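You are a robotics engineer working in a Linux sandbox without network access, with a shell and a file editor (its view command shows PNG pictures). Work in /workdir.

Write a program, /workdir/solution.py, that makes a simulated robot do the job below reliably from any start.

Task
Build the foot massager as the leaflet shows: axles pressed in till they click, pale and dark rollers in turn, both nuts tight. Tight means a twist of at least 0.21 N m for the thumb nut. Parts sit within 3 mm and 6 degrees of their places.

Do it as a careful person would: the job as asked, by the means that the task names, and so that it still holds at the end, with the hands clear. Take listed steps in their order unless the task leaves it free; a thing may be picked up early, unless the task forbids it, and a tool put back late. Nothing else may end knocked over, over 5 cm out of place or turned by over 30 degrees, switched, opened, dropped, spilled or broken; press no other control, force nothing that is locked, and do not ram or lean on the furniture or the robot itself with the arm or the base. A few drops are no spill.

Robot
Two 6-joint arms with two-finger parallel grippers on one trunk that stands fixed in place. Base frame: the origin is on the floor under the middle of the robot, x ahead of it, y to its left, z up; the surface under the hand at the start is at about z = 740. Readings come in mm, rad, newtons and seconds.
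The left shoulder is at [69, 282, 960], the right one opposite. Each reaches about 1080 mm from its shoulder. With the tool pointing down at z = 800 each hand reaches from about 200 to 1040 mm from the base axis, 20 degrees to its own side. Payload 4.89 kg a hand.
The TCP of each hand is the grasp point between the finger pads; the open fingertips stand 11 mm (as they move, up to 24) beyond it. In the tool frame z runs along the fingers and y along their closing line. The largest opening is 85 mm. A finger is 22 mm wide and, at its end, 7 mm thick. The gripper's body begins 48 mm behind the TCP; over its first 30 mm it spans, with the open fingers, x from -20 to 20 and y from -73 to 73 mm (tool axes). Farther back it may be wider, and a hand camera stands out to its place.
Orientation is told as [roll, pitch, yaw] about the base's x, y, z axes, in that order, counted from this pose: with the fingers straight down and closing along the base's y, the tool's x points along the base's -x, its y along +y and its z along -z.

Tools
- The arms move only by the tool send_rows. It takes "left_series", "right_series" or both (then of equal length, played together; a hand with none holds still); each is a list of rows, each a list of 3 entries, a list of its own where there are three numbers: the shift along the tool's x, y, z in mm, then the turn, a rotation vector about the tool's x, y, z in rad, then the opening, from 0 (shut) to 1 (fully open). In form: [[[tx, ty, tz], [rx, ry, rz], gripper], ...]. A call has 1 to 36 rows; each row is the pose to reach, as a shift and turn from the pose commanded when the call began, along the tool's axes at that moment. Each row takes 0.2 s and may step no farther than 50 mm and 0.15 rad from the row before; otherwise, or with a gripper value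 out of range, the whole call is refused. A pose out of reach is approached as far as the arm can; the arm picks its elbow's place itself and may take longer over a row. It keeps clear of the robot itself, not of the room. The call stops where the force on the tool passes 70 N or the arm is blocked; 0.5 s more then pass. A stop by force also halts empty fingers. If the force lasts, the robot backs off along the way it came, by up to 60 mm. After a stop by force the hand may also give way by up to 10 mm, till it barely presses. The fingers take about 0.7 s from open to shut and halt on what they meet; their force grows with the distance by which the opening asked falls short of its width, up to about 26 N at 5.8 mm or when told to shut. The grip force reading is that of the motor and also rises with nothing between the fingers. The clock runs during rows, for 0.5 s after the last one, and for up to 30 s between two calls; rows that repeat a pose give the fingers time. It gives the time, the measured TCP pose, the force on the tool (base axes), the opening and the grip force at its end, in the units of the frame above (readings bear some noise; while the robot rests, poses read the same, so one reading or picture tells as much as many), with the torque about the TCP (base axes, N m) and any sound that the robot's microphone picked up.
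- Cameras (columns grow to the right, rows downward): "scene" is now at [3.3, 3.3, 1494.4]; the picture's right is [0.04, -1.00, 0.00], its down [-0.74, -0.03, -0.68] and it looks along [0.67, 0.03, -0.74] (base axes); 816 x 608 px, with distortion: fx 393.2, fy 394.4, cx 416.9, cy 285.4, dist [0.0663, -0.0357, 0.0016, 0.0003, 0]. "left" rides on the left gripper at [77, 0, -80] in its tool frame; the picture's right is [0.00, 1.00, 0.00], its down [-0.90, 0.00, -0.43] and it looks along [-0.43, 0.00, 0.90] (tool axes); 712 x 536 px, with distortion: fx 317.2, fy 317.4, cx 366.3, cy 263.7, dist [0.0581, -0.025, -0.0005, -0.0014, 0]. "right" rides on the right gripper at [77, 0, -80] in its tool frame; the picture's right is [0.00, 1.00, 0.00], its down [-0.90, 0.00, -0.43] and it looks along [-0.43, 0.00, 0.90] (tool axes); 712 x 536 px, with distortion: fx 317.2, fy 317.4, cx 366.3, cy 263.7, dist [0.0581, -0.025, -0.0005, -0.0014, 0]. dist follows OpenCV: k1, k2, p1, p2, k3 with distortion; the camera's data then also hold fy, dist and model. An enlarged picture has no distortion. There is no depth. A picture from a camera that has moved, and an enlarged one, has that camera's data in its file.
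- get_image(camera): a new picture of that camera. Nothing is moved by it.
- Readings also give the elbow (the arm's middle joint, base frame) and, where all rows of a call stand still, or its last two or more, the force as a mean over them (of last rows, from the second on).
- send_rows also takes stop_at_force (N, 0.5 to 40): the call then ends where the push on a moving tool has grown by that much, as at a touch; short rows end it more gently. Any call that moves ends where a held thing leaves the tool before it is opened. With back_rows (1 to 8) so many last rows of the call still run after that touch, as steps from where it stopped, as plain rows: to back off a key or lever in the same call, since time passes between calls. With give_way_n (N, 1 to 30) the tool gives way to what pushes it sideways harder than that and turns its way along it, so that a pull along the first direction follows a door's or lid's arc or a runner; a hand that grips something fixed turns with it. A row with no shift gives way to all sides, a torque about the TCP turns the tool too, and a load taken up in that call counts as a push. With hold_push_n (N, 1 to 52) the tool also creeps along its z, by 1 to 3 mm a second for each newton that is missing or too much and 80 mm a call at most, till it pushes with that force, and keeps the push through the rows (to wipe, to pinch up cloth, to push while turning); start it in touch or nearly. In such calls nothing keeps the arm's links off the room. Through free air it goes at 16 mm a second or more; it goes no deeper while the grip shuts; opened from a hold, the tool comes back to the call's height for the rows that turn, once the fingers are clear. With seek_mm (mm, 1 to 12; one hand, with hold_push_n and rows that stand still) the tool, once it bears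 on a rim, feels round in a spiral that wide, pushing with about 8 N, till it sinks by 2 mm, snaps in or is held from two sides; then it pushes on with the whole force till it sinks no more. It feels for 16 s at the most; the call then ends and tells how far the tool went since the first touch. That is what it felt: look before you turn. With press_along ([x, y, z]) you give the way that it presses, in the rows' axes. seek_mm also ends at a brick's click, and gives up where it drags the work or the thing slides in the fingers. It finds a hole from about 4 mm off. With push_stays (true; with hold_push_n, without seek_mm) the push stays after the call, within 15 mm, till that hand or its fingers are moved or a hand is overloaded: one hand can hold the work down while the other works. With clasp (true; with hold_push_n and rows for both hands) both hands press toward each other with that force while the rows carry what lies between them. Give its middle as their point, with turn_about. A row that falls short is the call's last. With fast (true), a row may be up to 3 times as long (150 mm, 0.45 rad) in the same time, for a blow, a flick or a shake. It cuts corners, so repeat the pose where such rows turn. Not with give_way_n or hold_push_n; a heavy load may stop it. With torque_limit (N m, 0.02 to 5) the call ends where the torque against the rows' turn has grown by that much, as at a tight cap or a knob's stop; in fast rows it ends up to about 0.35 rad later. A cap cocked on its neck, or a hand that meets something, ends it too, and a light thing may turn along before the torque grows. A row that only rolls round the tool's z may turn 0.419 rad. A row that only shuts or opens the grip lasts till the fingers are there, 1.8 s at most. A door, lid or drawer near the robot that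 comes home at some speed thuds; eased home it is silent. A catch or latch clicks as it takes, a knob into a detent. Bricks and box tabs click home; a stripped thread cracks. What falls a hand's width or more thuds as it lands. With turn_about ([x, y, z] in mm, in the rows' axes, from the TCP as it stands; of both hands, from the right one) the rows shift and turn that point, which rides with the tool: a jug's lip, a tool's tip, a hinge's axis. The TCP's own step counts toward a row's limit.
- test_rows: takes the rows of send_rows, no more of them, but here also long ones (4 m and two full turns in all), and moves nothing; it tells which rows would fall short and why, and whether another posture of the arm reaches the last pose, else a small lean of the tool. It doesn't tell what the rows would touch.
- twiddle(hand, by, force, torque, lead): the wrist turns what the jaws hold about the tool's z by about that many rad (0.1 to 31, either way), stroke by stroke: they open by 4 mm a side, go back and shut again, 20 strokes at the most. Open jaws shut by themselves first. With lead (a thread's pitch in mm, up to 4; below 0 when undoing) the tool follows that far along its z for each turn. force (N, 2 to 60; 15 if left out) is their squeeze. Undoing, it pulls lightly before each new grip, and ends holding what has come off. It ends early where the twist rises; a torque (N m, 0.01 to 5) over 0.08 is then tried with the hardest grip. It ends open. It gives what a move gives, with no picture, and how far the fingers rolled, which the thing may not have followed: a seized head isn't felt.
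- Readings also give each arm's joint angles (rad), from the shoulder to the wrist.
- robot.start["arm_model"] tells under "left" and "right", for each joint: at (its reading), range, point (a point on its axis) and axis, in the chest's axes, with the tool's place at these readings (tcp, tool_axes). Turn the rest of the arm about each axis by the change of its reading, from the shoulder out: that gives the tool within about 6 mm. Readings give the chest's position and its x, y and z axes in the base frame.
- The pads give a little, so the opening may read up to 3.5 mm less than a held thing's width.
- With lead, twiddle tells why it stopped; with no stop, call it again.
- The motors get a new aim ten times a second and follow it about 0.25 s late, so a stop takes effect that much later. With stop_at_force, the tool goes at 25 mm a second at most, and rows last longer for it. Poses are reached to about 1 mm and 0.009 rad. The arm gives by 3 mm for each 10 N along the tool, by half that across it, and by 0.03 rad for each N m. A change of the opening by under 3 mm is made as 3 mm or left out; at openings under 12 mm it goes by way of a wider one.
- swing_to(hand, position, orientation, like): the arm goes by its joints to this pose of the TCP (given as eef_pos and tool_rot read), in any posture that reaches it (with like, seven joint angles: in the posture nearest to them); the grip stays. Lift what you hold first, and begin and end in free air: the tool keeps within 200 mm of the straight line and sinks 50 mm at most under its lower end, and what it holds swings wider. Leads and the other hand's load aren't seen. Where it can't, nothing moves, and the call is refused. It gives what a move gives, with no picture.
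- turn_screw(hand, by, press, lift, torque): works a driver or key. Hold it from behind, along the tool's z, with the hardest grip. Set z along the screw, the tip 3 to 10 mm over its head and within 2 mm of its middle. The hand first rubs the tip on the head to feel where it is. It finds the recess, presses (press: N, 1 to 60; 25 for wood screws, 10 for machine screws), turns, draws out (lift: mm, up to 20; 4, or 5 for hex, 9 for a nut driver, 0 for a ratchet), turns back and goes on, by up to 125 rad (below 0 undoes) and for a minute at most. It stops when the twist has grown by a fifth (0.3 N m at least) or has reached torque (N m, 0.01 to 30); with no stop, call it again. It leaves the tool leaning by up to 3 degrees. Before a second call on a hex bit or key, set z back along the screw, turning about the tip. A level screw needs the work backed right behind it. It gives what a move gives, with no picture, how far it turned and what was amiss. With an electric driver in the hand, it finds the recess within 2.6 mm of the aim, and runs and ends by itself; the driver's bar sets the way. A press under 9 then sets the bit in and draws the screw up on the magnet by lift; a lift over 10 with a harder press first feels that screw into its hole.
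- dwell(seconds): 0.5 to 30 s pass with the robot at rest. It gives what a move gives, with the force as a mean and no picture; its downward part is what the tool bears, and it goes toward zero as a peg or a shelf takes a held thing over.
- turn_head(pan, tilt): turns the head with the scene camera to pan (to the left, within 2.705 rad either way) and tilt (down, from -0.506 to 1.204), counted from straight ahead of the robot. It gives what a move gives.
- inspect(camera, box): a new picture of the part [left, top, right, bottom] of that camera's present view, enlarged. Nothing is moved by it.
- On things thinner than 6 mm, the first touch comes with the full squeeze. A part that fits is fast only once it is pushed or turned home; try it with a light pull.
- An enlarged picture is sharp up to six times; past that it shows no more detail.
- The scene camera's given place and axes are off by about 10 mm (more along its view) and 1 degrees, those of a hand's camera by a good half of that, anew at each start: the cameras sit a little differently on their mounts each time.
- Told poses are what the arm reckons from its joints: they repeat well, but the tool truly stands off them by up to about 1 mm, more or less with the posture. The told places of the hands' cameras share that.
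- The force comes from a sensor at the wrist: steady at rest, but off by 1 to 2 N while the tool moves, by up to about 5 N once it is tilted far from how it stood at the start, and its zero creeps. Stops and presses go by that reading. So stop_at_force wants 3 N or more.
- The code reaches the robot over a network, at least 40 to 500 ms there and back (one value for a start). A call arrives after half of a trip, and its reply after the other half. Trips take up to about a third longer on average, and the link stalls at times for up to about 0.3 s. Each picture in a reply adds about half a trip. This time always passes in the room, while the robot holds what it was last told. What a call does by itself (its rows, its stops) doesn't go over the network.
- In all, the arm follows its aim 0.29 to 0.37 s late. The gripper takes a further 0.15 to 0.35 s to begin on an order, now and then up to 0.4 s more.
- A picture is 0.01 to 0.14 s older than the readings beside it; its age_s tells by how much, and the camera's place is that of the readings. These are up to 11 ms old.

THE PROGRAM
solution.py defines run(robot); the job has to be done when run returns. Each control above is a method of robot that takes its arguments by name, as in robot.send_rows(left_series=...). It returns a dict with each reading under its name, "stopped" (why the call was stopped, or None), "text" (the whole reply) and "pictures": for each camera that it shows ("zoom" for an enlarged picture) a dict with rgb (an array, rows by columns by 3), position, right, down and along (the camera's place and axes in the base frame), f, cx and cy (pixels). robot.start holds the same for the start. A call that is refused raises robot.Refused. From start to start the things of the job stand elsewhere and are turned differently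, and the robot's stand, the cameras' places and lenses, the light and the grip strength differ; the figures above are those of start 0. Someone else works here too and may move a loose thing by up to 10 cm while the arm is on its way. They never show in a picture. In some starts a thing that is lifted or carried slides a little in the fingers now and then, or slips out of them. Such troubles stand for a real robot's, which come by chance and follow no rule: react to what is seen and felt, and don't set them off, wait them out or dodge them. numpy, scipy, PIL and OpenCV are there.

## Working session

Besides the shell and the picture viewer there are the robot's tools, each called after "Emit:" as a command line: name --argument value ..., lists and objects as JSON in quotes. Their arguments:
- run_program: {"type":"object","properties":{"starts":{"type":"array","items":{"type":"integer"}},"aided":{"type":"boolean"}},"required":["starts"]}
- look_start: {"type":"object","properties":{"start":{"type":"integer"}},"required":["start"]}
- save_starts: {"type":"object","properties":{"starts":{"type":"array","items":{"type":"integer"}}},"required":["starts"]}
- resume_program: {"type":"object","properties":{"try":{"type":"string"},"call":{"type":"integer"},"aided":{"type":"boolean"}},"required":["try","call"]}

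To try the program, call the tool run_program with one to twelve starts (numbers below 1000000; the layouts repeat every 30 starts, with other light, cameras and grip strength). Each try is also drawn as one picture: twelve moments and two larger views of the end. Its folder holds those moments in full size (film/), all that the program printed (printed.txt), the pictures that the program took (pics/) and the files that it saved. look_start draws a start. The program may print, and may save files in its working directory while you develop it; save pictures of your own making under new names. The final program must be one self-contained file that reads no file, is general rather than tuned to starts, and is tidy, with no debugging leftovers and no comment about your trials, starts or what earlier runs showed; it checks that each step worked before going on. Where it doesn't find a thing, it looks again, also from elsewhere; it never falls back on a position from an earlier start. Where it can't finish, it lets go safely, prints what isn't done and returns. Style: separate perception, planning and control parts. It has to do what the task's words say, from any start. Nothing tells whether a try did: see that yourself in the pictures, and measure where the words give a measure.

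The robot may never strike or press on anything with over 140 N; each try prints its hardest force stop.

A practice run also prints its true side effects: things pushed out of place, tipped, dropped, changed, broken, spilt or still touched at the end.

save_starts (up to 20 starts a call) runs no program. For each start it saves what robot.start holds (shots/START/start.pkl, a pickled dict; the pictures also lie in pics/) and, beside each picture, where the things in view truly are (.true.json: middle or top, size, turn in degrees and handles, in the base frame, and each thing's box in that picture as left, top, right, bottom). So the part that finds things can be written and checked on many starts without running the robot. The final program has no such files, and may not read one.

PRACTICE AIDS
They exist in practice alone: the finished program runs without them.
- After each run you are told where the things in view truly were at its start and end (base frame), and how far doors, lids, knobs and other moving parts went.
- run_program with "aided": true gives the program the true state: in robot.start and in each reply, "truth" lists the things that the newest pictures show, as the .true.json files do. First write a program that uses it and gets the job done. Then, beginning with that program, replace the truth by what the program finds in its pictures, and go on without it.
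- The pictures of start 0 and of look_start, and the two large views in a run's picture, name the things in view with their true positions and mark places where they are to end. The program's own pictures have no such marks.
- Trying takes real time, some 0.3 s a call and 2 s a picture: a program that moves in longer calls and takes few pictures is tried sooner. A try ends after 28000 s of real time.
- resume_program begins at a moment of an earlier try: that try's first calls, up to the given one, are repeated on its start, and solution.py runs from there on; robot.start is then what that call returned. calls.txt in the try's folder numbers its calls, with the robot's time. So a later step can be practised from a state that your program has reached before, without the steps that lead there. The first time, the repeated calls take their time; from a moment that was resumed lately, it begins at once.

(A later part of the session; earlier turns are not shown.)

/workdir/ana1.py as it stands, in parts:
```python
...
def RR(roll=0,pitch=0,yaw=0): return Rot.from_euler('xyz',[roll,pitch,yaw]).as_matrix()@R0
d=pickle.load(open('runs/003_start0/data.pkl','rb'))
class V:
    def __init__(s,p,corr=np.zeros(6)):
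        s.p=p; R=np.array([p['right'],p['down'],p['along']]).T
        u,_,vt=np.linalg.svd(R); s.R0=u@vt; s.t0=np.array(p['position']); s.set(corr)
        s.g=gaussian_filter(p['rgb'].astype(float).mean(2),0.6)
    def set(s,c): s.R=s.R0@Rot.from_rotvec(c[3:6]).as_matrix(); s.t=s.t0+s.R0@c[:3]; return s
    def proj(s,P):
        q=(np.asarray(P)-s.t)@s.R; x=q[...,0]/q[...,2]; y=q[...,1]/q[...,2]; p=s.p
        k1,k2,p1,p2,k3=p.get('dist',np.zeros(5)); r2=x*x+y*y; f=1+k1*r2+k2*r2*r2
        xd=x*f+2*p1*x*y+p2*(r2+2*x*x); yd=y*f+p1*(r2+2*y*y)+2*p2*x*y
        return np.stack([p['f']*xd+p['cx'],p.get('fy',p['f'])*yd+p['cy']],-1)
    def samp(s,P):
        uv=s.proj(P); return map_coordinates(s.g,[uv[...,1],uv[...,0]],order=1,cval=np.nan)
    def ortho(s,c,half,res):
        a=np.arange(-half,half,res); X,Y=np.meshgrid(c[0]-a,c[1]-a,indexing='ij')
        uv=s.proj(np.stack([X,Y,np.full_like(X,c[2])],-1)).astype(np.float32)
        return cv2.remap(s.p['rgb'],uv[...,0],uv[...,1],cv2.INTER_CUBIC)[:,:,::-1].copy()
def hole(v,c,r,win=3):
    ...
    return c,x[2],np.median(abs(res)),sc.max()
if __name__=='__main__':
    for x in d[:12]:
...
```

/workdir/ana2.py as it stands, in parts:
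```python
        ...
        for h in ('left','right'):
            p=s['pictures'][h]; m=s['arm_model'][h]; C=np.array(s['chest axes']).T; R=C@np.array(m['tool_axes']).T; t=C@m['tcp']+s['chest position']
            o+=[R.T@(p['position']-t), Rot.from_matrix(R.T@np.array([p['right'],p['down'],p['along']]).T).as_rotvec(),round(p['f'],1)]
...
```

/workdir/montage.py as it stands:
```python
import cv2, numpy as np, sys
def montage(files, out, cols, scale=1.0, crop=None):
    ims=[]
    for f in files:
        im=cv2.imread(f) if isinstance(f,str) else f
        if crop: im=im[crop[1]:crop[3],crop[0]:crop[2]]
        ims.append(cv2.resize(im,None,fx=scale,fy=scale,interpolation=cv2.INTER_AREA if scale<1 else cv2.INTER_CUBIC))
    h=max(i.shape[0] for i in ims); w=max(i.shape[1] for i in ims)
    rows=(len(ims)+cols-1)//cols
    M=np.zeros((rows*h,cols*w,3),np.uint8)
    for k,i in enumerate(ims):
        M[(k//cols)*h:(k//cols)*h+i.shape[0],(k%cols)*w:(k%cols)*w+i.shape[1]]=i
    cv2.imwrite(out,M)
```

View /workdir/v/m1.png

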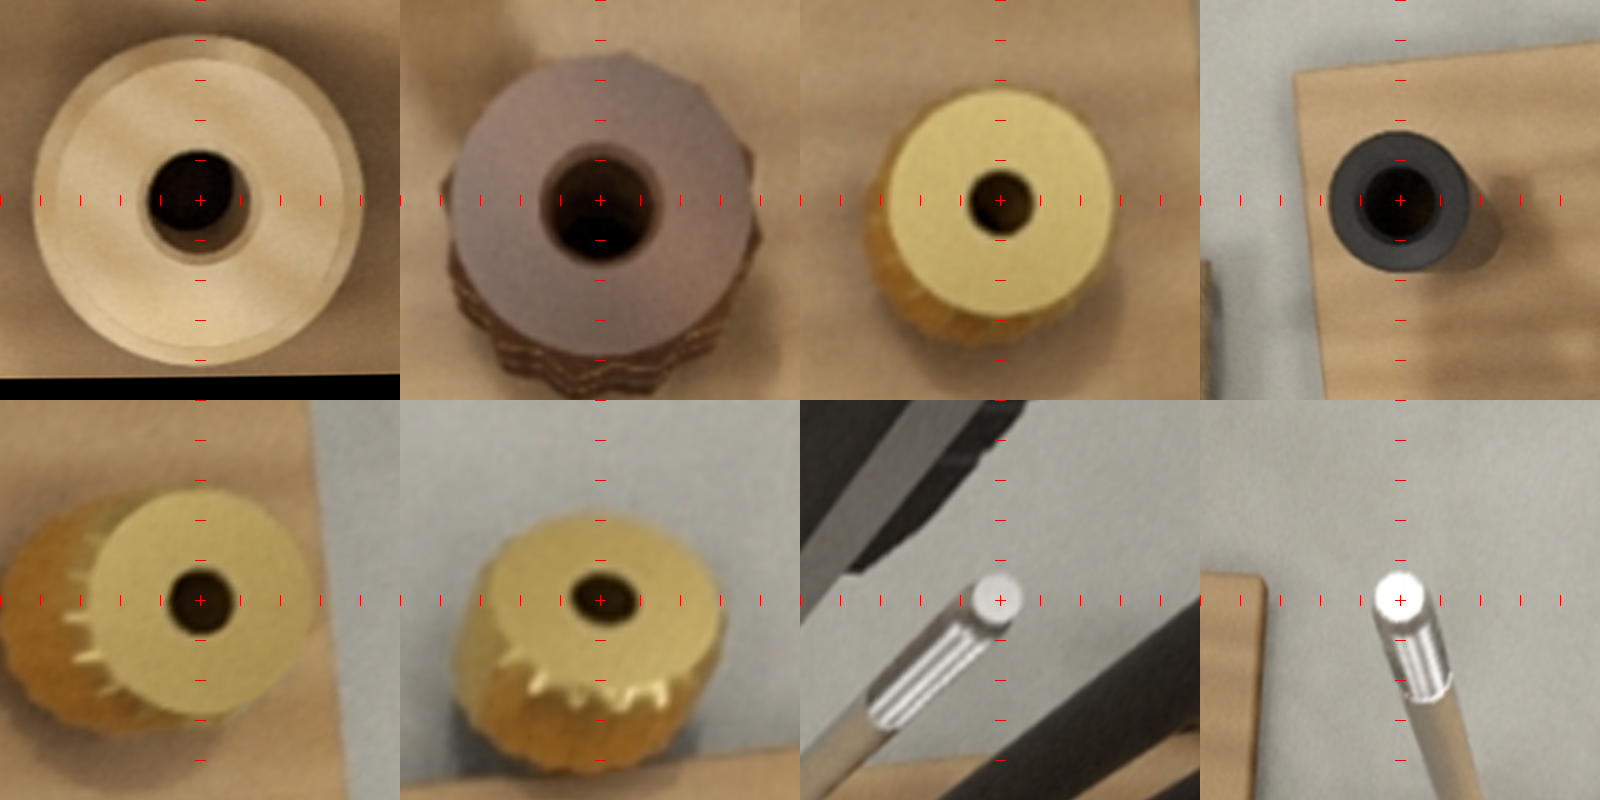

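```bash
cd /workdir; mkdir -p dev; cat > dev/x.py <<'E'
"""scratch helpers for experiments"""
import sys; sys.path.insert(0,'/workdir')
import pickle, numpy as np, cv2, time
from scipy.spatial.transform import Rotation as Rot
from scipy.optimize import least_squares
from scipy.ndimage import map_coordinates, gaussian_filter
np.set_printoptions(precision=2,suppress=True,linewidth=170)
R0=np.diag([-1.,1,-1])
def RR(roll=0,pitch=0,yaw=0): return Rot.from_euler('xyz',[roll,pitch,yaw]).as_matrix()@R0
src=open('/workdir/ana1.py').read()
exec(src[src.index('class V:'):src.index("if __name__")])
MT={'left':np.array([77.1,0.2,-79.0]),'right':np.array([76.8,0.1,-80.1])}
MR=Rot.from_rotvec([-0.3485,-0.3485,1.5425]).as_matrix()
def unproj(v,uv):
    p=v.p; K=np.array([[p['f'],0,p['cx']],[0,p.get('fy',p['f']),p['cy']],[0,0,1]])
    n=cv2.undistortPoints(np.array([[uv]],float),K,p.get('dist',np.zeros(5)))[0,0]; r=v.R@np.r_[n,1]; return r/np.linalg.norm(r)
def tri(*a):
    A=0;b=0
    for v,uv in a:
        r=unproj(v,uv); M=np.eye(3)-np.outer(r,r); A=A+M; b=b+M@v.t
    return np.linalg.solve(A,b)
class A:
    def __init__(s,robot,corr=None):
        s.r=robot; s.last=robot.start; s.data=[]; s.corr=corr or {'left':np.zeros(6),'right':np.zeros(6)}
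        s.g={h:1. if s.last[h+'_width']>80 else 0. for h in ('left','right')}
        s.P={h:s.read(h) for h in s.g}
    def read(s,h): return np.array(s.last[h+'_eef_pos']), RR(*s.last[h+'_tool_rot'])
    def rep(s,h,tag):
        r=s.last; extra={k:v for k,v in r.items() if not any(w in k for w in ('left','right','chest','head','text','time','stopped','pictures')) or ('mean' in k and h in k)}
        print(tag,h,'t',r['time'],'pos',r[h+'_eef_pos'],'rot',r[h+'_tool_rot'],'F',r[h+'_wrist_force'],'M',r[h+'_moment'],'w',r[h+'_width'],r[h+'_gripper_force'],r['stopped'] or '',extra or '')
    def move(s,h,p,R=None,g=None,step=40,n=None,hold=1,quiet=False,**kw):
        p0,R0_=s.P[h]; p=np.array(p,float)
        if R is None: R=R0_
        if g is not None: s.g[h]=g
        d=R0_.T@(p-p0); w=Rot.from_matrix(R0_.T@R).as_rotvec()
        n=n or int(max(1,np.ceil(np.linalg.norm(d)/step),np.ceil(np.linalg.norm(w)/0.14)))
        rows=[[(d*k/n).tolist(),(w*k/n).tolist(),s.g[h]] for k in list(range(1,n+1))+[n]*hold]
        s.last=s.r.send_rows(**{h+'_series':rows},**kw)
        q,Q=s.read(h)
        s.P[h]=(q,Q) if (s.last['stopped'] or np.linalg.norm(d)>100 or 'hold_push_n' in kw) else (p,R)
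        if not quiet: s.rep(h,'move')
        return s.last
    def rel(s,h,d,**kw): return s.move(h,s.P[h][0]+d,**kw)
    def grip(s,h,g): return s.move(h,s.P[h][0],g=g,hold=0)
    def shot(s,h,name,box=None,anchor=True):
        r=s.r.get_image(camera=h) if box is None else s.r.inspect(camera=h,box=[int(b) for b in box])
        p=list(r['pictures'].values())[0]
        s.data.append(dict(name=name,hand=h,pic=p,pos=s.last.get(h+'_eef_pos'),rot=s.last.get(h+'_tool_rot'),width=s.last.get(h+'_width')))
        v=V(p,s.corr.get(h,np.zeros(6)))
        if h!='scene':
            R=v.R0@MR.T; t=v.t0-R@MT[h]
            print('  shot',name,'cam-tcp minus believed',t-s.P[h][0],Rot.from_matrix(R@s.P[h][1].T).as_rotvec()*1000,'read',np.array(s.last[h+'_eef_pos'])-t)
            if anchor: s.P[h]=(t,R)
            v.tool=(t,R)
        s.v=v
        return v
    def zoom(s,h,name,P,half):
        u=s.v0.proj(P); return s.shot(h,name,[max(0,u[0]-half),max(0,u[1]-half*.75),min(712,u[0]+half),min(536,u[1]+half*.75)])
    def save(s): pickle.dump(s.data,open('data.pkl','wb')); pickle.dump(s.corr,open('corr.pkl','wb'))
def rail(c,yaw,ss,z=758): return [np.array([c[0]+q*np.cos(yaw),c[1]+q*np.sin(yaw),z]) for q in ss]
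def calib(a,h,H,rad,c):
    views=[]
    for p,R in [([c[0]+40,c[1],940],RR()),([c[0],c[1],950],RR(0,0,1.2)),([c[0],c[1],970],RR(0,0.35,0)),([c[0],c[1],950],RR(0,0,-1.2))]:
        a.move(h,p,R,quiet=True); views.append(a.shot(h,'cal'))
    obs=[]
    for i,v in enumerate(views):
        for j,q in enumerate(H):
            o=hole(v,q,rad[j])
            if o and o[3]>40 and o[2]<0.3: obs.append((i,j,v.proj(o[0])))
    def res(x):
        for v in views: v.set(x[:6])
        P=np.c_[x[7:].reshape(-1,2),np.full(8,758+x[6])]
        return np.concatenate([views[i].proj(P[j])-uv for i,j,uv in obs])
    s=least_squares(res,np.r_[np.zeros(7),np.array(H)[:,:2].ravel()],loss='soft_l1',f_scale=0.5)
    print('calib',h,s.x[:3],s.x[3:6]*1000,s.x[6],len(obs),s.fun.std(),s.x[7:].reshape(-1,2)); a.corr[h]=s.x[:6]
E
cat > solution.py <<'E'
import sys; sys.path.insert(0,'/workdir/dev')
from x import *
def run(robot):
    a=A(robot)
    H=rail([659,13],np.radians(-91),[-52,0,52])+rail([554,30],np.radians(-82),[-108,-52,0,52,108]); rad=[6,6,6,4.6,6.6,6.6,6.6,4.6]
    a.move('left',[600,450,1000],RR(),quiet=True)
    calib(a,'right',H,rad,[600,20])
    h='right'
    def look(name,p,P,half,R=RR()):
        a.move(h,p,R,quiet=True); a.v0=a.shot(h,name); a.zoom(h,name+'z',P,half)
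    a.move(h,[600,-250,960],RR(),quiet=True)
    look('pale',[619,-286,830],[542,-286,772],100)
    look('pale_s',[542,-286,810],[542,-286,765],90)
    look('dark',[620,-278,810],[620,-278,765],90)
    look('nut',[709,-364,805],[709,-364,760],70)
    a.move(h,[709,-364,900],RR(),quiet=True)
    look('sleeve',[696,-236,885],[696,-236,845],60)
    a.move(h,[696,-236,930],RR(),quiet=True)
    look('rod',[657,-95,925],[657,-95,885],60)
    for d in ([0.3,0,0],[0,0.3,0],[-1,0,0],[0,-1,0.5],[0,0,30],[0,0,-30],[0,20,0]):
        a.rel(h,d,quiet=True); a.shot(h,'prec%s'%d,anchor=False)
    a.move(h,[600,-400,1000],RR(),quiet=True)
    h='left'
    calib(a,h,H,rad,[600,20])
    a.move(h,[700,330,960],RR(),quiet=True); a.shot(h,'ax0')
    a.move(h,[790,330,960],RR(),quiet=True); a.shot(h,'ax1')
    a.move(h,[700,250,930],RR(),quiet=True); a.shot(h,'ax2')
    a.shot(h,'ax2z',[290,200,450,400])
    a.shot(h,'ax2zz',[310,200,430,290])
    a.save()
E
```

```text
(no output)
```

Emit:
run_program --starts '[0]' --aided true

```text
start 0: the program ran to its end; ended at 62 s after 61 calls; force stops 0; side effects: none; picture: runs/004_start0/film.png
truly, at the start (base frame, mm): rod rail middle [659.0, 13.0, 816.0], turned -91.0 degrees; pale roller middle [548.0, 428.0, 760.0], turned -105.0 degrees; dark roller middle [612.0, -199.0, 760.0], turned -84.0 degrees; pale roller middle [538.0, -180.0, 760.0], turned -146.0 degrees; dark roller middle [655.0, 407.0, 760.0], turned 12.0 degrees; pale roller middle [565.0, 325.0, 760.0], turned -94.0 degrees; dark roller middle [620.0, -278.0, 760.0], turned -84.0 degrees; pale roller middle [542.0, -286.0, 760.0], turned -84.0 degrees; dark roller middle [666.0, 330.0, 760.0], turned -99.0 degrees; pale roller middle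 [560.0, 245.0, 760.0], turned -94.0 degrees; dark roller middle [628.0, -358.0, 760.0], turned -84.0 degrees; pale roller middle [550.0, -366.0, 760.0], turned -84.0 degrees; dark roller middle [634.0, 256.0, 760.0], turned 5.0 degrees; spacer sleeve middle [690.0, -176.0, 799.0], turned -84.0 degrees; spacer sleeve middle [696.0, -236.0, 799.0], turned -84.0 degrees; drilled rail middle [554.0, 30.0, 749.0], turned -82.0 degrees
truly, at the end (base frame, mm): rod rail middle [659.0, 13.0, 816.0], turned -91.0 degrees; pale roller middle [548.0, 428.0, 760.0], turned -105.0 degrees; dark roller middle [612.0, -199.0, 760.0], turned -84.0 degrees; pale roller middle [538.0, -180.0, 760.0], turned -146.0 degrees; dark roller middle [655.0, 407.0, 760.0], turned 12.0 degrees; pale roller middle [565.0, 325.0, 760.0], turned -94.0 degrees; dark roller middle [620.0, -278.0, 760.0], turned -84.0 degrees; pale roller middle [542.0, -286.0, 760.0], turned -84.0 degrees; dark roller middle [666.0, 330.0, 760.0], turned -99.0 degrees; pale roller middle [560.0, 245.0, 760.0], turned -94.0 degrees; dark roller middle [628.0, -358.0, 760.0], turned -84.0 degrees; pale roller middle [550.0, -366.0, 760.0], turned -84.0 degrees; dark roller middle [634.0, 256.0, 760.0], turned 5.0 degrees; spacer sleeve middle [690.0, -176.0, 799.0], turned -84.0 degrees; spacer sleeve middle [696.0, -236.0, 799.0], turned -84.0 degrees; drilled rail middle [554.0, 30.0, 749.0], turned -82.0 degrees
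.35] read [-0.19 -0.25 -0.9 ]
  shot nut cam-tcp minus believed [ 0.15  0.33 -0.07] [-1.08  0.68 -1.22] read [-0.15 -0.33  0.07]
  shot nutz cam-tcp minus believed [-0.08  0.09  0.12] [-0.21 -0.22  0.05] read [-0.06 -0.42 -0.05]
  shot sleeve cam-tcp minus believed [ 0.14  0.15 -0.16] [ 1.39  0.78 -0.68] read [-0.14 -0.15  0.16]
  shot sleevez cam-tcp minus believed [0.02 0.03 0.12] [ 0.36 -0.22  0.07] read [-0.16 -0.19  0.04]
  shot rod cam-tcp minus believed [-0.02  0.21 -0.22] [ 1.64  2.2  -1.55] read [ 0.02 -0.21  0.22]
  shot rodz cam-tcp minus believed [-0.28  0.03  0.02] [ 0.36 -0.22  0.02] read [ 0.3  -0.24  0.2 ]
  shot prec[0.3, 0, 0] cam-tcp minus believed [-0.3  -0.21 -0.  ] [-0.1   0.04 -0.02] read [-0.1  -0.33  0.1 ]
  shot prec[0, 0.3, 0] cam-tcp minus believed [-0.3  -0.51 -0.  ] [-0.1   0.04 -0.02] read [-0.1  -0.33  0.1 ]
  shot prec[-1, 0, 0] cam-tcp minus believed [ 0.7  -0.51 -0.  ] [-0.1   0.04 -0.02] read [-0.1  -0.33  0.1 ]
  shot prec[0, -1, 0.5] cam-tcp minus believed [ 0.7   0.49 -0.5 ] [-0.1   0.04 -0.02] read [-0.1  -0.33  0.1 ]
  shot prec[0, 0, 30] cam-tcp minus believed [ 0.1  -0.05  0.4 ] [0.24 0.04 0.38] read [ 0.   -0.28  0.  ]
  shot prec[0, 0, -30] cam-tcp minus believed [-0.25  0.03 -0.04] [-0.04  0.58  0.4 ] read [ 0.24 -0.36  0.14]
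  shot prec[0, 20, 0] cam-tcp minus believed [-0.34  0.19 -0.64] [-0.35  0.49  0.19] read [ 0.24 -0.42 -0.06]
  shot cal cam-tcp minus believed [-0.5  -0.07 -0.2 ] [-0.32  0.02  0.15] read [0.5  0.07 0.2 ]
  shot cal cam-tcp minus believed [-0.59  1.09 -0.21] [-0.45 -0.63  5.02] read [ 0.39 -0.19  0.21]
  shot cal cam-tcp minus believed [ 0.61 -0.61  0.  ] [1.72 3.27 0.37] read [0.19 0.01 0.4 ]
  shot cal cam-tcp minus believed [-0.83 -0.54  0.61] [ 1.63  2.57 -1.15] read [ 1.03  0.34 -0.11]
calib left [-1.14 -2.38 -5.61] [0.67 1.05 0.66] -0.7295268689710503 31 0.07559399234196565 [[659.35  64.94]
 [658.58  12.69]
 [657.86 -39.44]
 [538.32 137.59]
 [545.79  81.85]
 [552.81  30.1 ]
 [559.74 -21.6 ]
 [567.24 -77.26]]
  shot ax0 cam-tcp minus believed [-0.42 -0.33 -0.22] [ 0.63  2.24 -0.33] read [0.42 0.33 0.22]
  shot ax1 cam-tcp minus believed [0.16 0.44 0.15] [-6.7  -5.86  6.1 ] read [ 0.24  0.16 -0.05]
  shot ax2 cam-tcp minus believed [-0.64 -0.09 -0.23] [-0.14  0.97 -0.97] read [0.64 0.09 0.23]
  shot ax2z cam-tcp minus believed [ 0.08 -0.02 -0.02] [-0.21  0.22 -0.05] read [0.55 0.11 0.25]
  shot ax2zz cam-tcp minus believed [-0.01  0.1   0.09] [-0.05  0.13  0.03] read [0.56 0.01 0.16]
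```

```bash
cd /workdir; grep -A8 "calib right" runs/004_start0/printed.txt; cat > ana3.py <<'E'
import sys; sys.path.insert(0,'/workdir/dev')
from x import *
from montage import montage
d=pickle.load(open('runs/004_start0/data.pkl','rb')); corr=pickle.load(open('runs/004_start0/corr.pkl','rb'))
vs={x['name']:V(x['pic'],corr[x['hand']]) for x in d}
for k,v in vs.items():
    if k=='rod' or k.startswith('prec'):
        print(k,v.t0,[hole(v,p,r)[0] for p,r in (([658.3,-38.2,758.7],6),([568.2,-76.1,758.7],4.6))])
montage([vs[k].p['rgb'][:,:,::-1] for k in ['pale_sz','darkz','nutz','rodz','ax2z','ax2zz']],'v/m1.png',3,0.85)
for k in ['pale_sz','darkz','nutz','rodz','ax2z','ax2zz','sleevez']: print(k,vs[k].p['f'],vs[k].p['rgb'].shape)
E
python3 ana3.py
```

```text
calib right [ 6.16 -1.21 -1.22] [ 0.99  4.76 -6.08] 1.5630767887864954 31 0.06713648999289785 [[659.25  65.59]
 [658.59  13.84]
 [657.98 -37.94]
 [538.97 137.59]
 [546.49  82.22]
 [553.53  30.84]
 [560.58 -20.5 ]
 [568.14 -75.81]]
  shot pale cam-tcp minus believed [0.14 0.45 0.25] [ 0.07 -0.01 -1.37] read [-0.14 -0.45 -0.25]
rod [ 580.2  -95.6 1005.2] [array([658.57, -38.34, 758.7 ]), array([568.36, -76.2 , 758.7 ])]
prec[0.3, 0, 0] [ 579.9  -95.8 1005.2] [array([658.61, -38.37, 758.7 ]), array([568.41, -76.22, 758.7 ])]
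prec[0, 0.3, 0] [ 579.9  -95.8 1005.2] [array([658.59, -38.38, 758.7 ]), array([568.42, -76.22, 758.7 ])]
prec[-1, 0, 0] [ 579.9  -95.8 1005.2] [array([658.6 , -38.38, 758.7 ]), array([568.42, -76.23, 758.7 ])]
prec[0, -1, 0.5] [ 579.9  -95.8 1005.2] [array([658.59, -38.39, 758.7 ]), array([568.4 , -76.24, 758.7 ])]
prec[0, 0, 30] [ 579.3  -96.4 1036.1] [array([658.31, -38.29, 758.7 ]), array([568.18, -76.15, 758.7 ])]
prec[0, 0, -30] [ 579.   -96.3 1005.7] [array([658.22, -38.33, 758.7 ]), array([568.08, -76.09, 758.7 ])]
prec[0, 20, 0] [ 578.9  -76.1 1005.1] [array([658.3 , -38.14, 758.7 ]), array([568.31, -75.92, 758.7 ])]
pale_sz 1262.4 (539, 712, 3)
darkz 1261.9 (539, 712, 3)
nutz 1620.1 (539, 712, 3)
rodz 1888.2 (539, 712, 3)
ax2z 861.3 (539, 712, 3)
ax2zz 1886.9 (539, 712, 3)
sleevez 1888.2 (539, 712, 3)
```

View /workdir/v/m1.png

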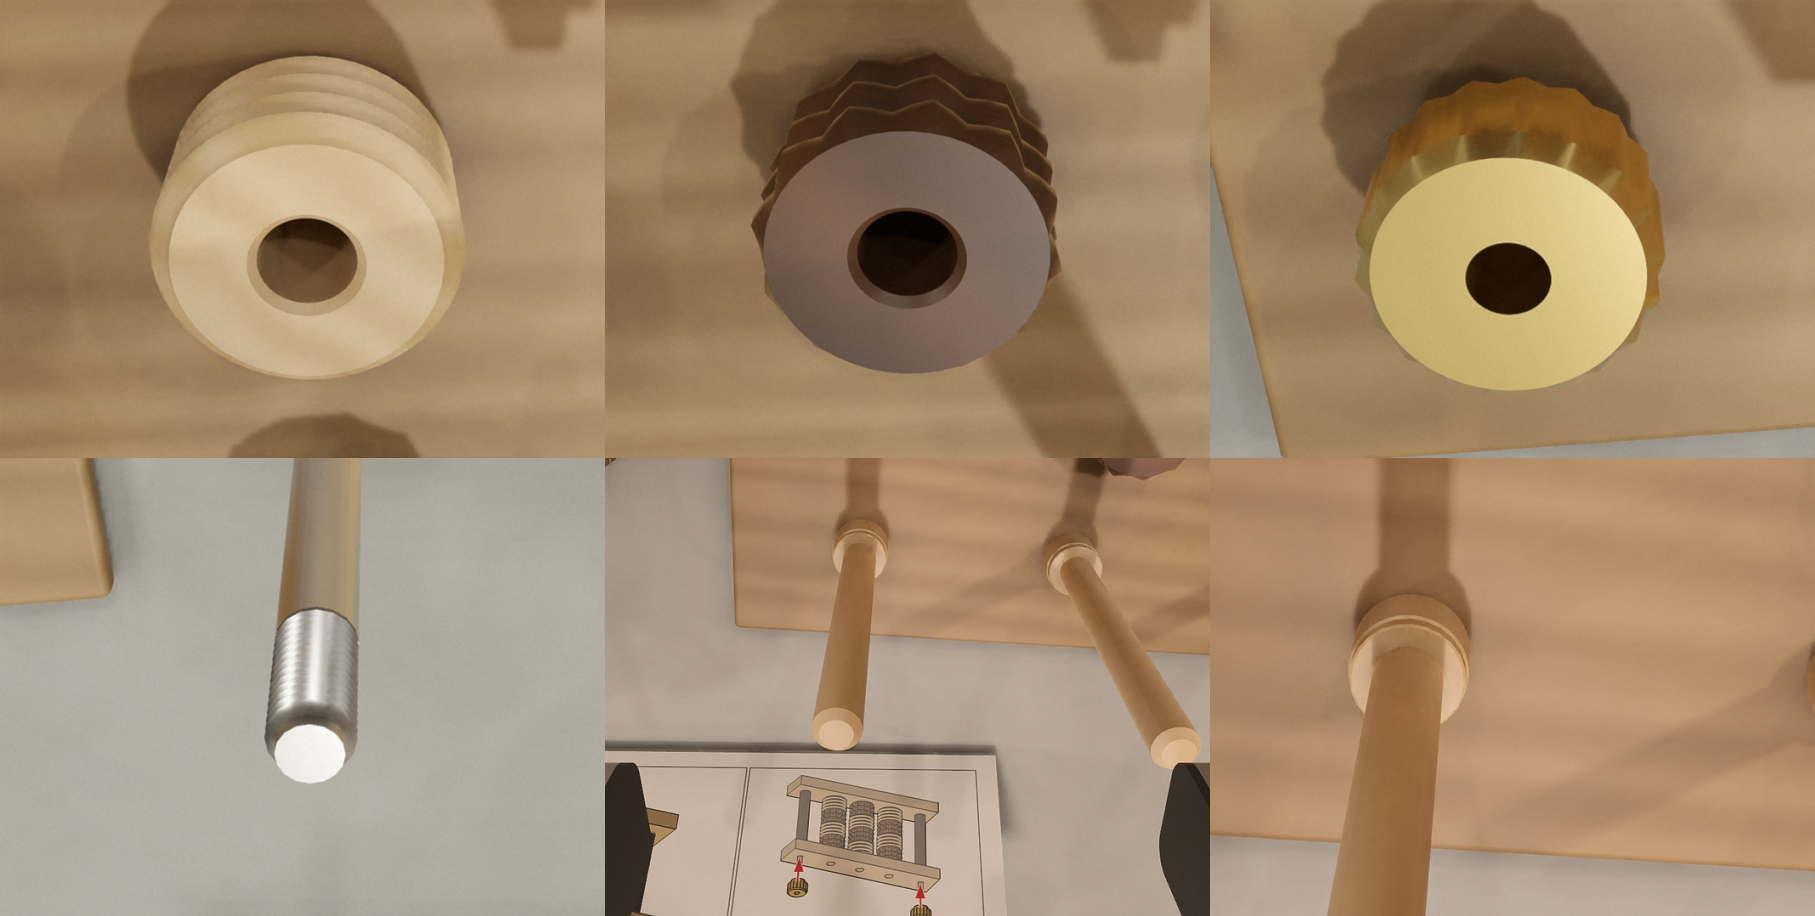

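```bash
cd /workdir; cat > ana4.py <<'E'
import sys; sys.path.insert(0,'/workdir/dev')
from x import *
from montage import montage
d=pickle.load(open('runs/004_start0/data.pkl','rb')); corr=pickle.load(open('runs/004_start0/corr.pkl','rb'))
vs={x['name']:V(x['pic'],corr[x['hand']]) for x in d}
def ring(v,c,r,win=0.8):
    c=np.array(c,float); a=np.linspace(0,2*np.pi,72,endpoint=False); U=np.stack([np.cos(a),np.sin(a),0*a],1)
    for it,w_ in enumerate((win*2,win,win/2)):
        rr=np.arange(r-w_,r+w_,0.02)
        pr=np.nan_to_num(v.samp(c+U[:,None]*rr[None,:,None])); gr=abs(np.gradient(gaussian_filter(pr,(0,3)),axis=1))
        e=rr[np.argmax(gr,1)]
        A=np.c_[U[:,:2],np.ones(len(a))]; w=np.ones(len(a))
        for _ in range(15):
            x=np.linalg.lstsq(A*w[:,None],e*w,rcond=None)[0]; res=e-A@x; w=1/(1+(res/0.15)**2)
        c[:2]+=x[:2]; r=x[2]
    return c,r,np.median(abs(res))
def multi(names,c,r,win=0.4):
    o=[ring(vs[n],c,r,win) for n in names]
    P=tri(*[(vs[n],vs[n].proj(q[0])) for n,q in zip(names,o)])
    o=[ring(vs[n],P,r,win) for n in names]
    P=tri(*[(vs[n],vs[n].proj(q[0])) for n,q in zip(names,o)])
    print(names,P,[(round(q[1],2),round(q[2],2)) for q in o]); return P
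if __name__=='__main__':
    for r,z in ((17.8,773),(6.6,772),(7.8,773),(20.8,770)): multi(['palez','pale_sz'],[542.3,-285.5,z],r)
    for n,c,rs in (('darkz',[620,-277.6,773],(18.5,7.8,6.6)),('nutz',[709,-363.7,769],(14,4.2)),('sleevez',[696.3,-235.5,851],(9,5.7,4.7)),('rodz',[657.3,-94.3,893],(3.1,4))):
        for r in rs: print(n,ring(vs[n],c,r,0.5))
    montage([vs[k].p['rgb'][:,:,::-1] for k in ['ax0','ax1','ax2','sleevez']],'v/m1.png',2,1)
E
python3 ana4.py
```

```text
['palez', 'pale_sz'] [ 542.62 -285.39  772.23] [(np.float64(18.04), np.float64(0.02)), (np.float64(18.01), np.float64(0.02))]
['palez', 'pale_sz'] [ 542.61 -285.4   771.03] [(np.float64(6.66), np.float64(0.0)), (np.float64(6.64), np.float64(0.0))]
['palez', 'pale_sz'] [ 542.6  -285.36  772.72] [(np.float64(7.87), np.float64(0.0)), (np.float64(7.61), np.float64(0.07))]
['palez', 'pale_sz'] [ 542.6  -285.38  769.23] [(np.float64(21.08), np.float64(0.02)), (np.float64(21.03), np.float64(0.02))]
darkz (array([ 619.78, -277.74,  773.  ]), np.float64(18.715365492292534), np.float64(0.011439684809831263))
darkz (array([ 619.8 , -277.75,  773.  ]), np.float64(7.825739884528072), np.float64(0.009671688895608543))
darkz (array([ 619.01, -277.68,  773.  ]), np.float64(6.540072941084973), np.float64(0.00972724702654082))
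nutz (array([ 708.98, -364.23,  769.  ]), np.float64(13.973538579044233), np.float64(0.00966501955462018))
nutz (array([ 708.98, -364.24,  769.  ]), np.float64(4.312343975101277), np.float64(0.008963036690531556))
sleevez (array([ 695.93, -234.8 ,  851.  ]), np.float64(8.424490926330867), np.float64(0.029907548790249372))
sleevez (array([ 695.84, -234.79,  851.  ]), np.float64(5.539264221222364), np.float64(0.008374898386077412))
sleevez (array([ 696.04, -234.9 ,  851.  ]), np.float64(5.35792481014555), np.float64(0.055859302443438175))
rodz (array([658.16, -94.09, 893.  ]), np.float64(2.99351350958608), np.float64(0.01124259610922107))
rodz (array([656.78, -94.  , 893.  ]), np.float64(3.8653984543191386), np.float64(0.0829502208824362))
```

View /workdir/v/m1.png

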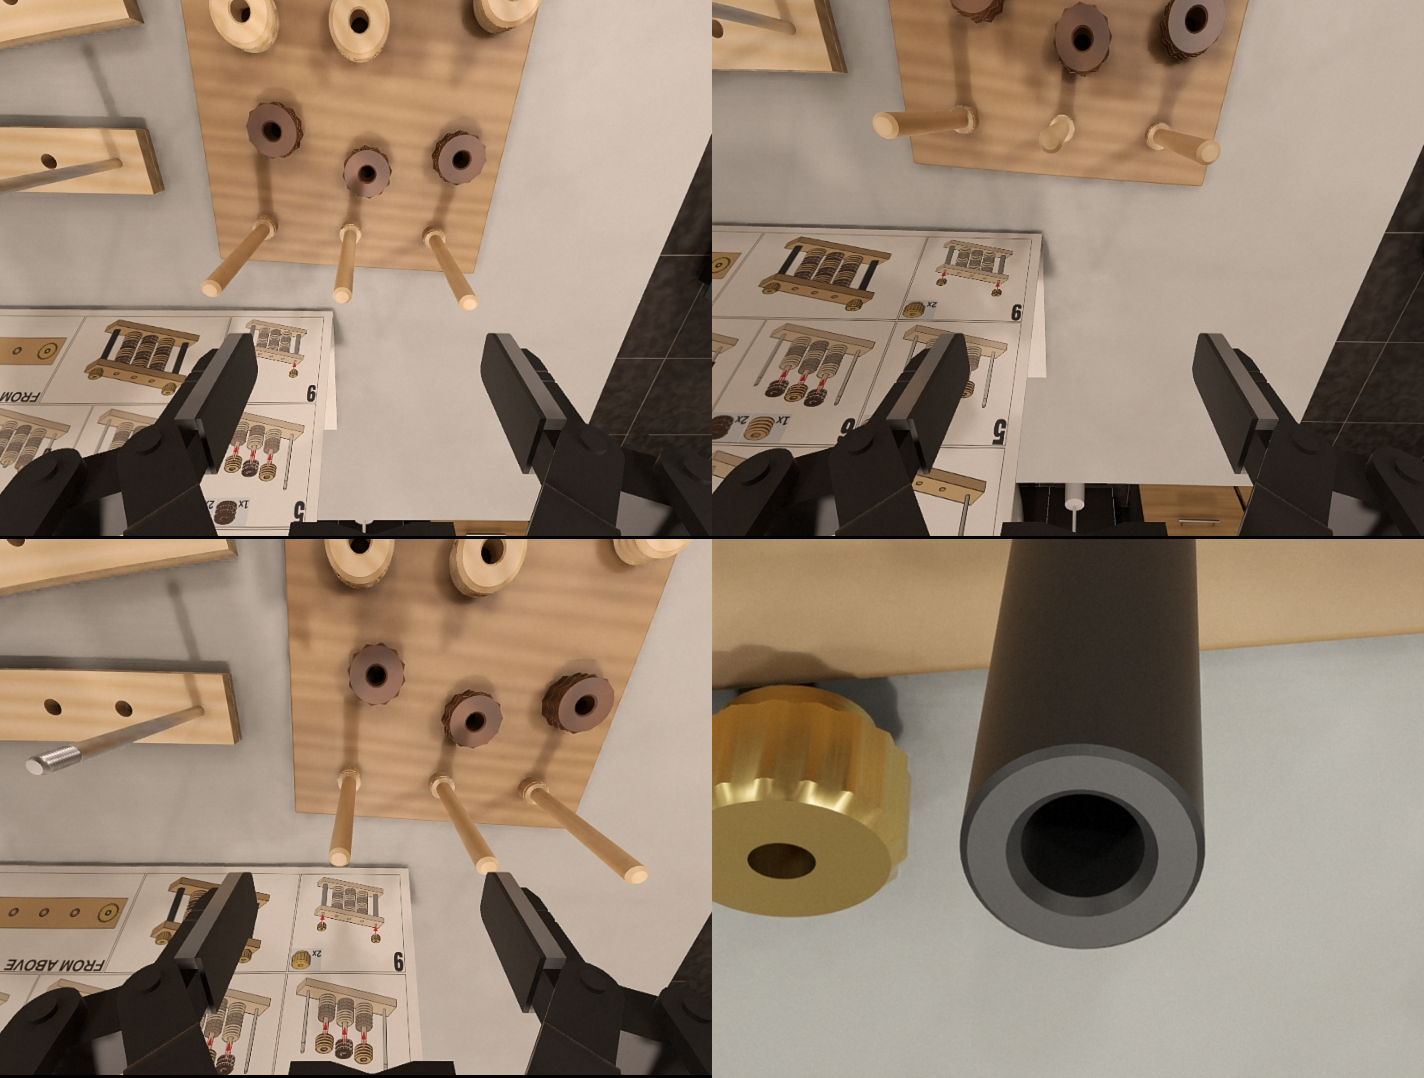

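```bash
cd /workdir; cat > ana5.py <<'E'
from ana4 import *
for a in ([('ax0',(210,288)),('ax1',(173,124)),('ax2',(339,318))],[('ax0',(342,295)),('ax2',(486,327))],[('ax0',(469,302)),('ax1',(498,152)),('ax2',(637,336))],
          [('ax0',(266,228)),('ax1',(251,119)),('ax2',(349,241))],[('ax0',(434,238)),('ax1',(449,136)),('ax2',(535,254))]):
    print(tri(*[(vs[n],u) for n,u in a]))
P=tri(*[(vs[n],u) for n,u in [('ax0',(210,288)),('ax1',(173,124)),('ax2',(339,318))]])
multi(['ax1','ax2z','ax0'],P,4); multi(['ax1','ax2z','ax0'],P-[0,0,2],6)
print(ring(vs['ax2zz'],[P[0],P[1],762],9,1))
E
python3 ana5.py; tail -3 runs/004_start0/calls.txt | cut -c1-300
```

```text
[716.22 234.69 871.69]
[722.74 314.33 870.42]
[727.53 395.   871.25]
[717.12 234.77 756.1 ]
[727.9  395.39 758.32]
['ax1', 'ax2z', 'ax0'] [716.78 234.64 873.11] [(np.float64(4.0), np.float64(0.03)), (np.float64(4.02), np.float64(0.02)), (np.float64(4.16), np.float64(0.03))]
['ax1', 'ax2z', 'ax0'] [716.74 234.66 871.03] [(np.float64(6.03), np.float64(0.02)), (np.float64(6.05), np.float64(0.03)), (np.float64(6.02), np.float64(0.03))]
(array([716.18, 235.12, 762.  ]), np.float64(9.616699138600042), np.float64(0.09242124932179419))
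59 61.1 s get_image
60 61.2 s inspect
61 61.4 s inspect
```

```bash
cd /workdir; cat > solution.py <<'E'
import sys; sys.path.insert(0,'/workdir/dev')
from x import *
def run(robot):
    print(robot.start.keys())
    robot.start=robot.dwell(seconds=0.5) if 'left_width' not in robot.start else robot.start
    print(robot.start.get('truth'))
    a=A(robot,pickle.load(open('/workdir/runs/004_start0/corr.pkl','rb'))); h='left'
    a.shot(h,'s')
    a.move(h,[716.8,234.7,910],RR(),g=0.4); a.shot(h,'pre')
    a.move(h,[716.8,234.7,860],RR())
    a.grip(h,0.); a.shot(h,'gripped')
    for k in range(3): a.rel(h,[0,0,5])
    a.rel(h,[0,0,60]); a.v0=a.shot(h,'held'); a.shot(h,'heldz',[300,200,440,420])
    # side view by the other hand
    a.move(h,[620,150,1000],RR(0,0,1.57)); a.shot(h,'held2')
    a.move('right',[420,130,900],RR(0,-1.2,0),quiet=True); a.shot('right','side'); a.shot('right','sidez',[280,100,480,330])
    a.move('right',[500,-350,1000],RR(),quiet=True)
    a.move(h,[659.35,64.94,940],RR(0,0,1.2)); a.shot(h,'above')
    a.move(h,[659.35,64.94,880],RR(0,0,1.2)); a.shot(h,'above2'); a.shot(h,'above2z',[300,200,440,420])
    a.move(h,[659.35,64.94,872],RR(0,0,1.2))
    for k in range(10):
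        r=a.rel(h,[0,0,-2],hold=2)
        if k==0: print(r['text'])
    a.shot(h,'in'); 
    a.save()
E
```

```text
(no output)
```

Emit:
resume_program --try "004_start0" --call 58

```text
start 0: the program ran to its end; ended at 100 s after 35 calls; force stops 0; side effects: fm axle2 is still touched; picture: runs/005_start0/film.png
truly, at the start (base frame, mm): rod rail middle [659.0, 13.0, 816.0], turned -91.0 degrees; pale roller middle [548.0, 428.0, 760.0], turned -105.0 degrees; dark roller middle [612.0, -199.0, 760.0], turned -84.0 degrees; pale roller middle [538.0, -180.0, 760.0], turned -146.0 degrees; dark roller middle [655.0, 407.0, 760.0], turned 12.0 degrees; pale roller middle [565.0, 325.0, 760.0], turned -94.0 degrees; dark roller middle [620.0, -278.0, 760.0], turned -84.0 degrees; pale roller middle [542.0, -286.0, 760.0], turned -84.0 degrees; dark roller middle [666.0, 330.0, 760.0], turned -99.0 degrees; pale roller middle [560.0, 245.0, 760.0], turned -94.0 degrees; dark roller middle [628.0, -358.0, 760.0], turned -84.0 degrees; pale roller middle [550.0, -366.0, 760.0], turned -84.0 degrees; dark roller middle [634.0, 256.0, 760.0], turned 5.0 degrees; spacer sleeve middle [690.0, -176.0, 799.0], turned -84.0 degrees; spacer sleeve middle [696.0, -236.0, 799.0], turned -84.0 degrees; drilled rail middle [554.0, 30.0, 749.0], turned -82.0 degrees
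truly, at the end (base frame, mm): rod rail middle [659.0, 13.0, 816.0], turned -91.0 degrees; pale roller middle [548.0, 428.0, 760.0], turned -105.0 degrees; dark roller middle [612.0, -199.0, 760.0], turned -84.0 degrees; pale roller middle [538.0, -180.0, 760.0], turned -146.0 degrees; dark roller middle [655.0, 407.0, 760.0], turned 12.0 degrees; pale roller middle [565.0, 325.0, 760.0], turned -94.0 degrees; dark roller middle [620.0, -278.0, 760.0], turned -84.0 degrees; pale roller middle [542.0, -286.0, 760.0], turned -84.0 degrees; dark roller middle [666.0, 330.0, 760.0], turned -99.0 degrees; pale roller middle [560.0, 245.0, 760.0], turned -94.0 degrees; dark roller middle [628.0, -358.0, 760.0], turned -84.0 degrees; pale roller middle [550.0, -366.0, 760.0], turned -84.0 degrees; dark roller middle [634.0, 256.0, 760.0], turned 5.0 degrees; spacer sleeve middle [690.0, -176.0, 799.0], turned -84.0 degrees; spacer sleeve middle [696.0, -236.0, 799.0], turned -84.0 degrees; drilled rail middle [554.0, 30.0, 749.0], turned -82.0 degrees
01, -0.03, 0.01] w 11.8 26.1  {'left_mean force': [-0.01, -0.15, 0.67]}
time: 87.8
left_eef_pos: [659.5, 65.0, 870.7]
left_tool_rot: [0.004, 0.007, 1.199]
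left_wrist_force: [0.0, -0.1, 0.6]
left_mean force: [-0.01, -0.15, 0.67]
left_moment: [0.01, -0.03, 0.01]
left_width: 11.8
left_gripper_force: 26.1
left_joint angles: [0.339, 0.611, 0.0, 1.48, 2.087, 1.564, 1.539]
left_elbow: [288.0, 332.0, 1308.0]
right_eef_pos: [499.0, -349.5, 1002.3]
right_tool_rot: [-0.003, -0.002, -0.003]
right_wrist_force: [0.4, 0.4, 0.0]
right_mean force: [0.27, 0.32, 0.18]
right_moment: [-0.06, 0.06, 0.0]
right_width: 85.1
right_gripper_force: 0.1
right_joint angles: [-0.145, -0.101, 0.0, 2.033, 1.934, 1.574, -0.141]
right_elbow: [18.9, -407.1, 1383.0]
left joints allow a turn about the tool's z of: [4.538, -1.396]
chest position: [0.1, 0.1, 960.0]
chest axes: [[1.0, 0.0, 0.0], [0.0, 1.0, 0.0], [0.0, 0.0, 1.0]]
head pan, tilt: [0.037, 0.829]
move left t 89.1 pos [659.4, 64.9, 868.8] rot [0.004, 0.007, 1.199] F [-0.3, -0.3, 0.6] M [0.04, -0.06, 0.01] w 11.8 26.0  {'left_mean force': [-0.31, 0.02, 0.65]}
move left t 90.4 pos [659.6, 65.0, 866.7] rot [0.002, 0.005, 1.199] F [0.0, -0.1, 1.3] M [0.05, -0.14, 0.01] w 11.8 26.0  {'left_mean force': [0.15, -0.09, 1.52]}
move left t 91.7 pos [659.6, 64.9, 864.6] rot [0.003, 0.007, 1.199] F [-0.3, 0.3, 1.1] M [-0.06, -0.06, 0.01] w 11.8 26.3  {'left_mean force': [-0.21, 0.11, 1.0]}
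move left t 93.0 pos [659.7, 64.9, 862.6] rot [0.003, 0.007, 1.199] F [-0.4, 0.2, 0.9] M [-0.02, -0.06, 0.01] w 11.8 26.2  {'left_mean force': [-0.15, 0.19, 0.79]}
move left t 94.2 pos [659.3, 64.8, 860.4] rot [0.003, 0.007, 1.199] F [-0.2, 0.1, 0.8] M [-0.02, -0.03, 0.0] w 11.8 25.5  {'left_mean force': [-0.22, 0.22, 0.76]}
move left t 95.5 pos [659.7, 64.8, 859.2] rot [0.002, 0.007, 1.199] F [-0.5, 0.2, 2.7] M [-0.03, -0.1, 0.01] w 11.8 26.0  {'left_mean force': [-0.63, 0.3, 2.66]}
move left t 96.8 pos [659.8, 64.7, 859.1] rot [0.003, 0.005, 1.199] F [-1.3, 0.6, 7.7] M [0.0, -0.06, 0.01] w 11.8 25.7  {'left_mean force': [-1.18, 0.54, 7.46]}
move left t 98.1 pos [660.2, 64.6, 859.0] rot [0.002, 0.005, 1.199] F [-1.4, 0.7, 11.6] M [0.01, 0.0, 0.02] w 11.8 26.1  {'left_mean force': [-1.59, 0.72, 11.52]}
move left t 99.4 pos [660.0, 64.3, 858.9] rot [-0.002, 0.003, 1.201] F [-0.9, 0.9, 15.6] M [0.09, -0.04, 0.01] w 11.8 25.5  {'left_mean force': [-1.06, 1.24, 15.09]}
  shot in cam-tcp minus believed [ 0.4  -0.37  6.89] [-3.7   1.73 -0.89] read [ 0.25 -0.27  0.01]
```

```bash
cd /workdir; head -24 runs/005_start0/printed.txt | cut -c1-220; cat > show.py <<'E'
import sys,pickle
from montage import montage
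def show(run,names,cols=3,scale=0.8,out='v/m1.png'):
    d=pickle.load(open(f'runs/{run}/data.pkl','rb')); ims={x['name']:x['pic']['rgb'][:,:,::-1].copy() for x in d}
    montage([ims[k] for k in names],out,cols,scale)
if __name__=='__main__': show(sys.argv[1],sys.argv[4:],int(sys.argv[2]),float(sys.argv[3]))
E
python3 show.py 005_start0 3 0.8 pre held heldz side sidez above2z
```

```text
dict_keys(['stopped', 'text', 'time', 'left_eef_pos', 'left_tool_rot', 'left_wrist_force', 'left_moment', 'left_width', 'left_gripper_force', 'left_joint angles', 'left_elbow', 'right_eef_pos', 'right_tool_rot', 'right_w
None
  shot s cam-tcp minus believed [-0.11 -0.    0.1 ] [-0.17  0.66 -1.14] read [ 0.11  0.   -0.1 ]
move left t 62.9 pos [717.3, 234.8, 910.0] rot [0.004, -0.002, 0.0] F [-0.1, 0.6, 0.5] M [-0.08, -0.02, 0.0] w 33.7 0.1  
  shot pre cam-tcp minus believed [ 0.02  0.12 -0.18] [ 3.03 -0.21 -0.21] read [ 0.48 -0.02  0.18]
move left t 64.3 pos [717.5, 235.0, 859.9] rot [0.004, 0.0, 0.0] F [-0.1, -0.1, 0.5] M [0.02, -0.03, 0.01] w 33.7 0.0  
move left t 65.8 pos [717.5, 234.9, 860.0] rot [0.004, -0.002, 0.0] F [0.1, -0.2, 0.6] M [0.03, 0.01, 0.01] w 11.8 26.0  {'left_mean force': [0.04, -0.15, 0.65]}
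  shot gripped cam-tcp minus believed [ 0.09  0.14 -0.11] [ 3.13  0.11 -0.03] read [0.61 0.06 0.11]
move left t 67.1 pos [717.3, 235.1, 865.4] rot [0.004, -0.002, 0.0] F [-0.3, -0.3, 0.1] M [0.04, -0.06, -0.01] w 11.8 25.5  
move left t 68.2 pos [717.1, 235.1, 870.6] rot [0.004, 0.0, 0.0] F [-0.3, 0.1, -0.6] M [0.0, -0.06, -0.02] w 11.8 26.1  
move left t 69.3 pos [717.0, 234.9, 875.4] rot [0.004, -0.002, 0.0] F [-0.2, -0.1, 0.4] M [0.02, -0.04, -0.03] w 11.8 25.7  
move left t 70.6 pos [717.2, 234.8, 935.4] rot [0.004, -0.002, 0.0] F [0.0, 0.2, -0.3] M [-0.03, -0.03, -0.01] w 11.8 26.0  
  shot held cam-tcp minus believed [-0.4   0.12  0.3 ] [ 0.05 -0.    0.16] read [ 0.71 -0.16  0.21]
  shot heldz cam-tcp minus believed [-0.09 -0.1   0.01] [-0.   -0.09 -0.05] read [ 0.8  -0.06  0.2 ]
move left t 74.2 pos [620.6, 150.4, 1000.2] rot [0.0, 0.0, 1.566] F [0.4, -0.3, 0.4] M [0.05, 0.04, 0.0] w 11.8 25.9  
  shot held2 cam-tcp minus believed [-0.11  0.24 -0.16] [ 0.57  1.91 -0.87] read [ 0.11 -0.24  0.16]
  shot side cam-tcp minus believed [0.35 0.36 0.09] [ 0.04  0.65 -0.91] read [-0.35 -0.36 -0.09]
  shot sidez cam-tcp minus believed [ 0.1  -0.07 -0.1 ] [-0.21 -0.    0.19] read [-0.45 -0.29  0.01]
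move left t 83.6 pos [659.5, 64.9, 940.0] rot [-0.005, 0.004, 1.208] F [0.0, 0.2, 0.2] M [-0.02, -0.01, 0.0] w 11.8 25.5  
  shot above cam-tcp minus believed [-0.09  0.24  0.36] [ 1.05  0.53 -0.61] read [ 0.09 -0.24 -0.36]
move left t 85.1 pos [660.3, 64.8, 880.2] rot [-0.001, -0.005, 1.199] F [0.3, 0.2, 0.7] M [-0.03, 0.03, 0.0] w 11.8 26.0  
  shot above2 cam-tcp minus believed [ 0.59  0.28 -0.22] [ 4.49 -1.98 -0.82] read [ 0.36 -0.42  0.42]
  shot above2z cam-tcp minus believed [ 0.09 -0.01 -0.01] [-0.08  0.07  0.04] read [ 0.27 -0.41  0.43]
move left t 86.5 pos [659.4, 64.7, 872.7] rot [0.002, 0.007, 1.199] F [0.1, 0.0, 1.2] M [0.0, 0.0, 0.0] w 11.8 25.9  
```

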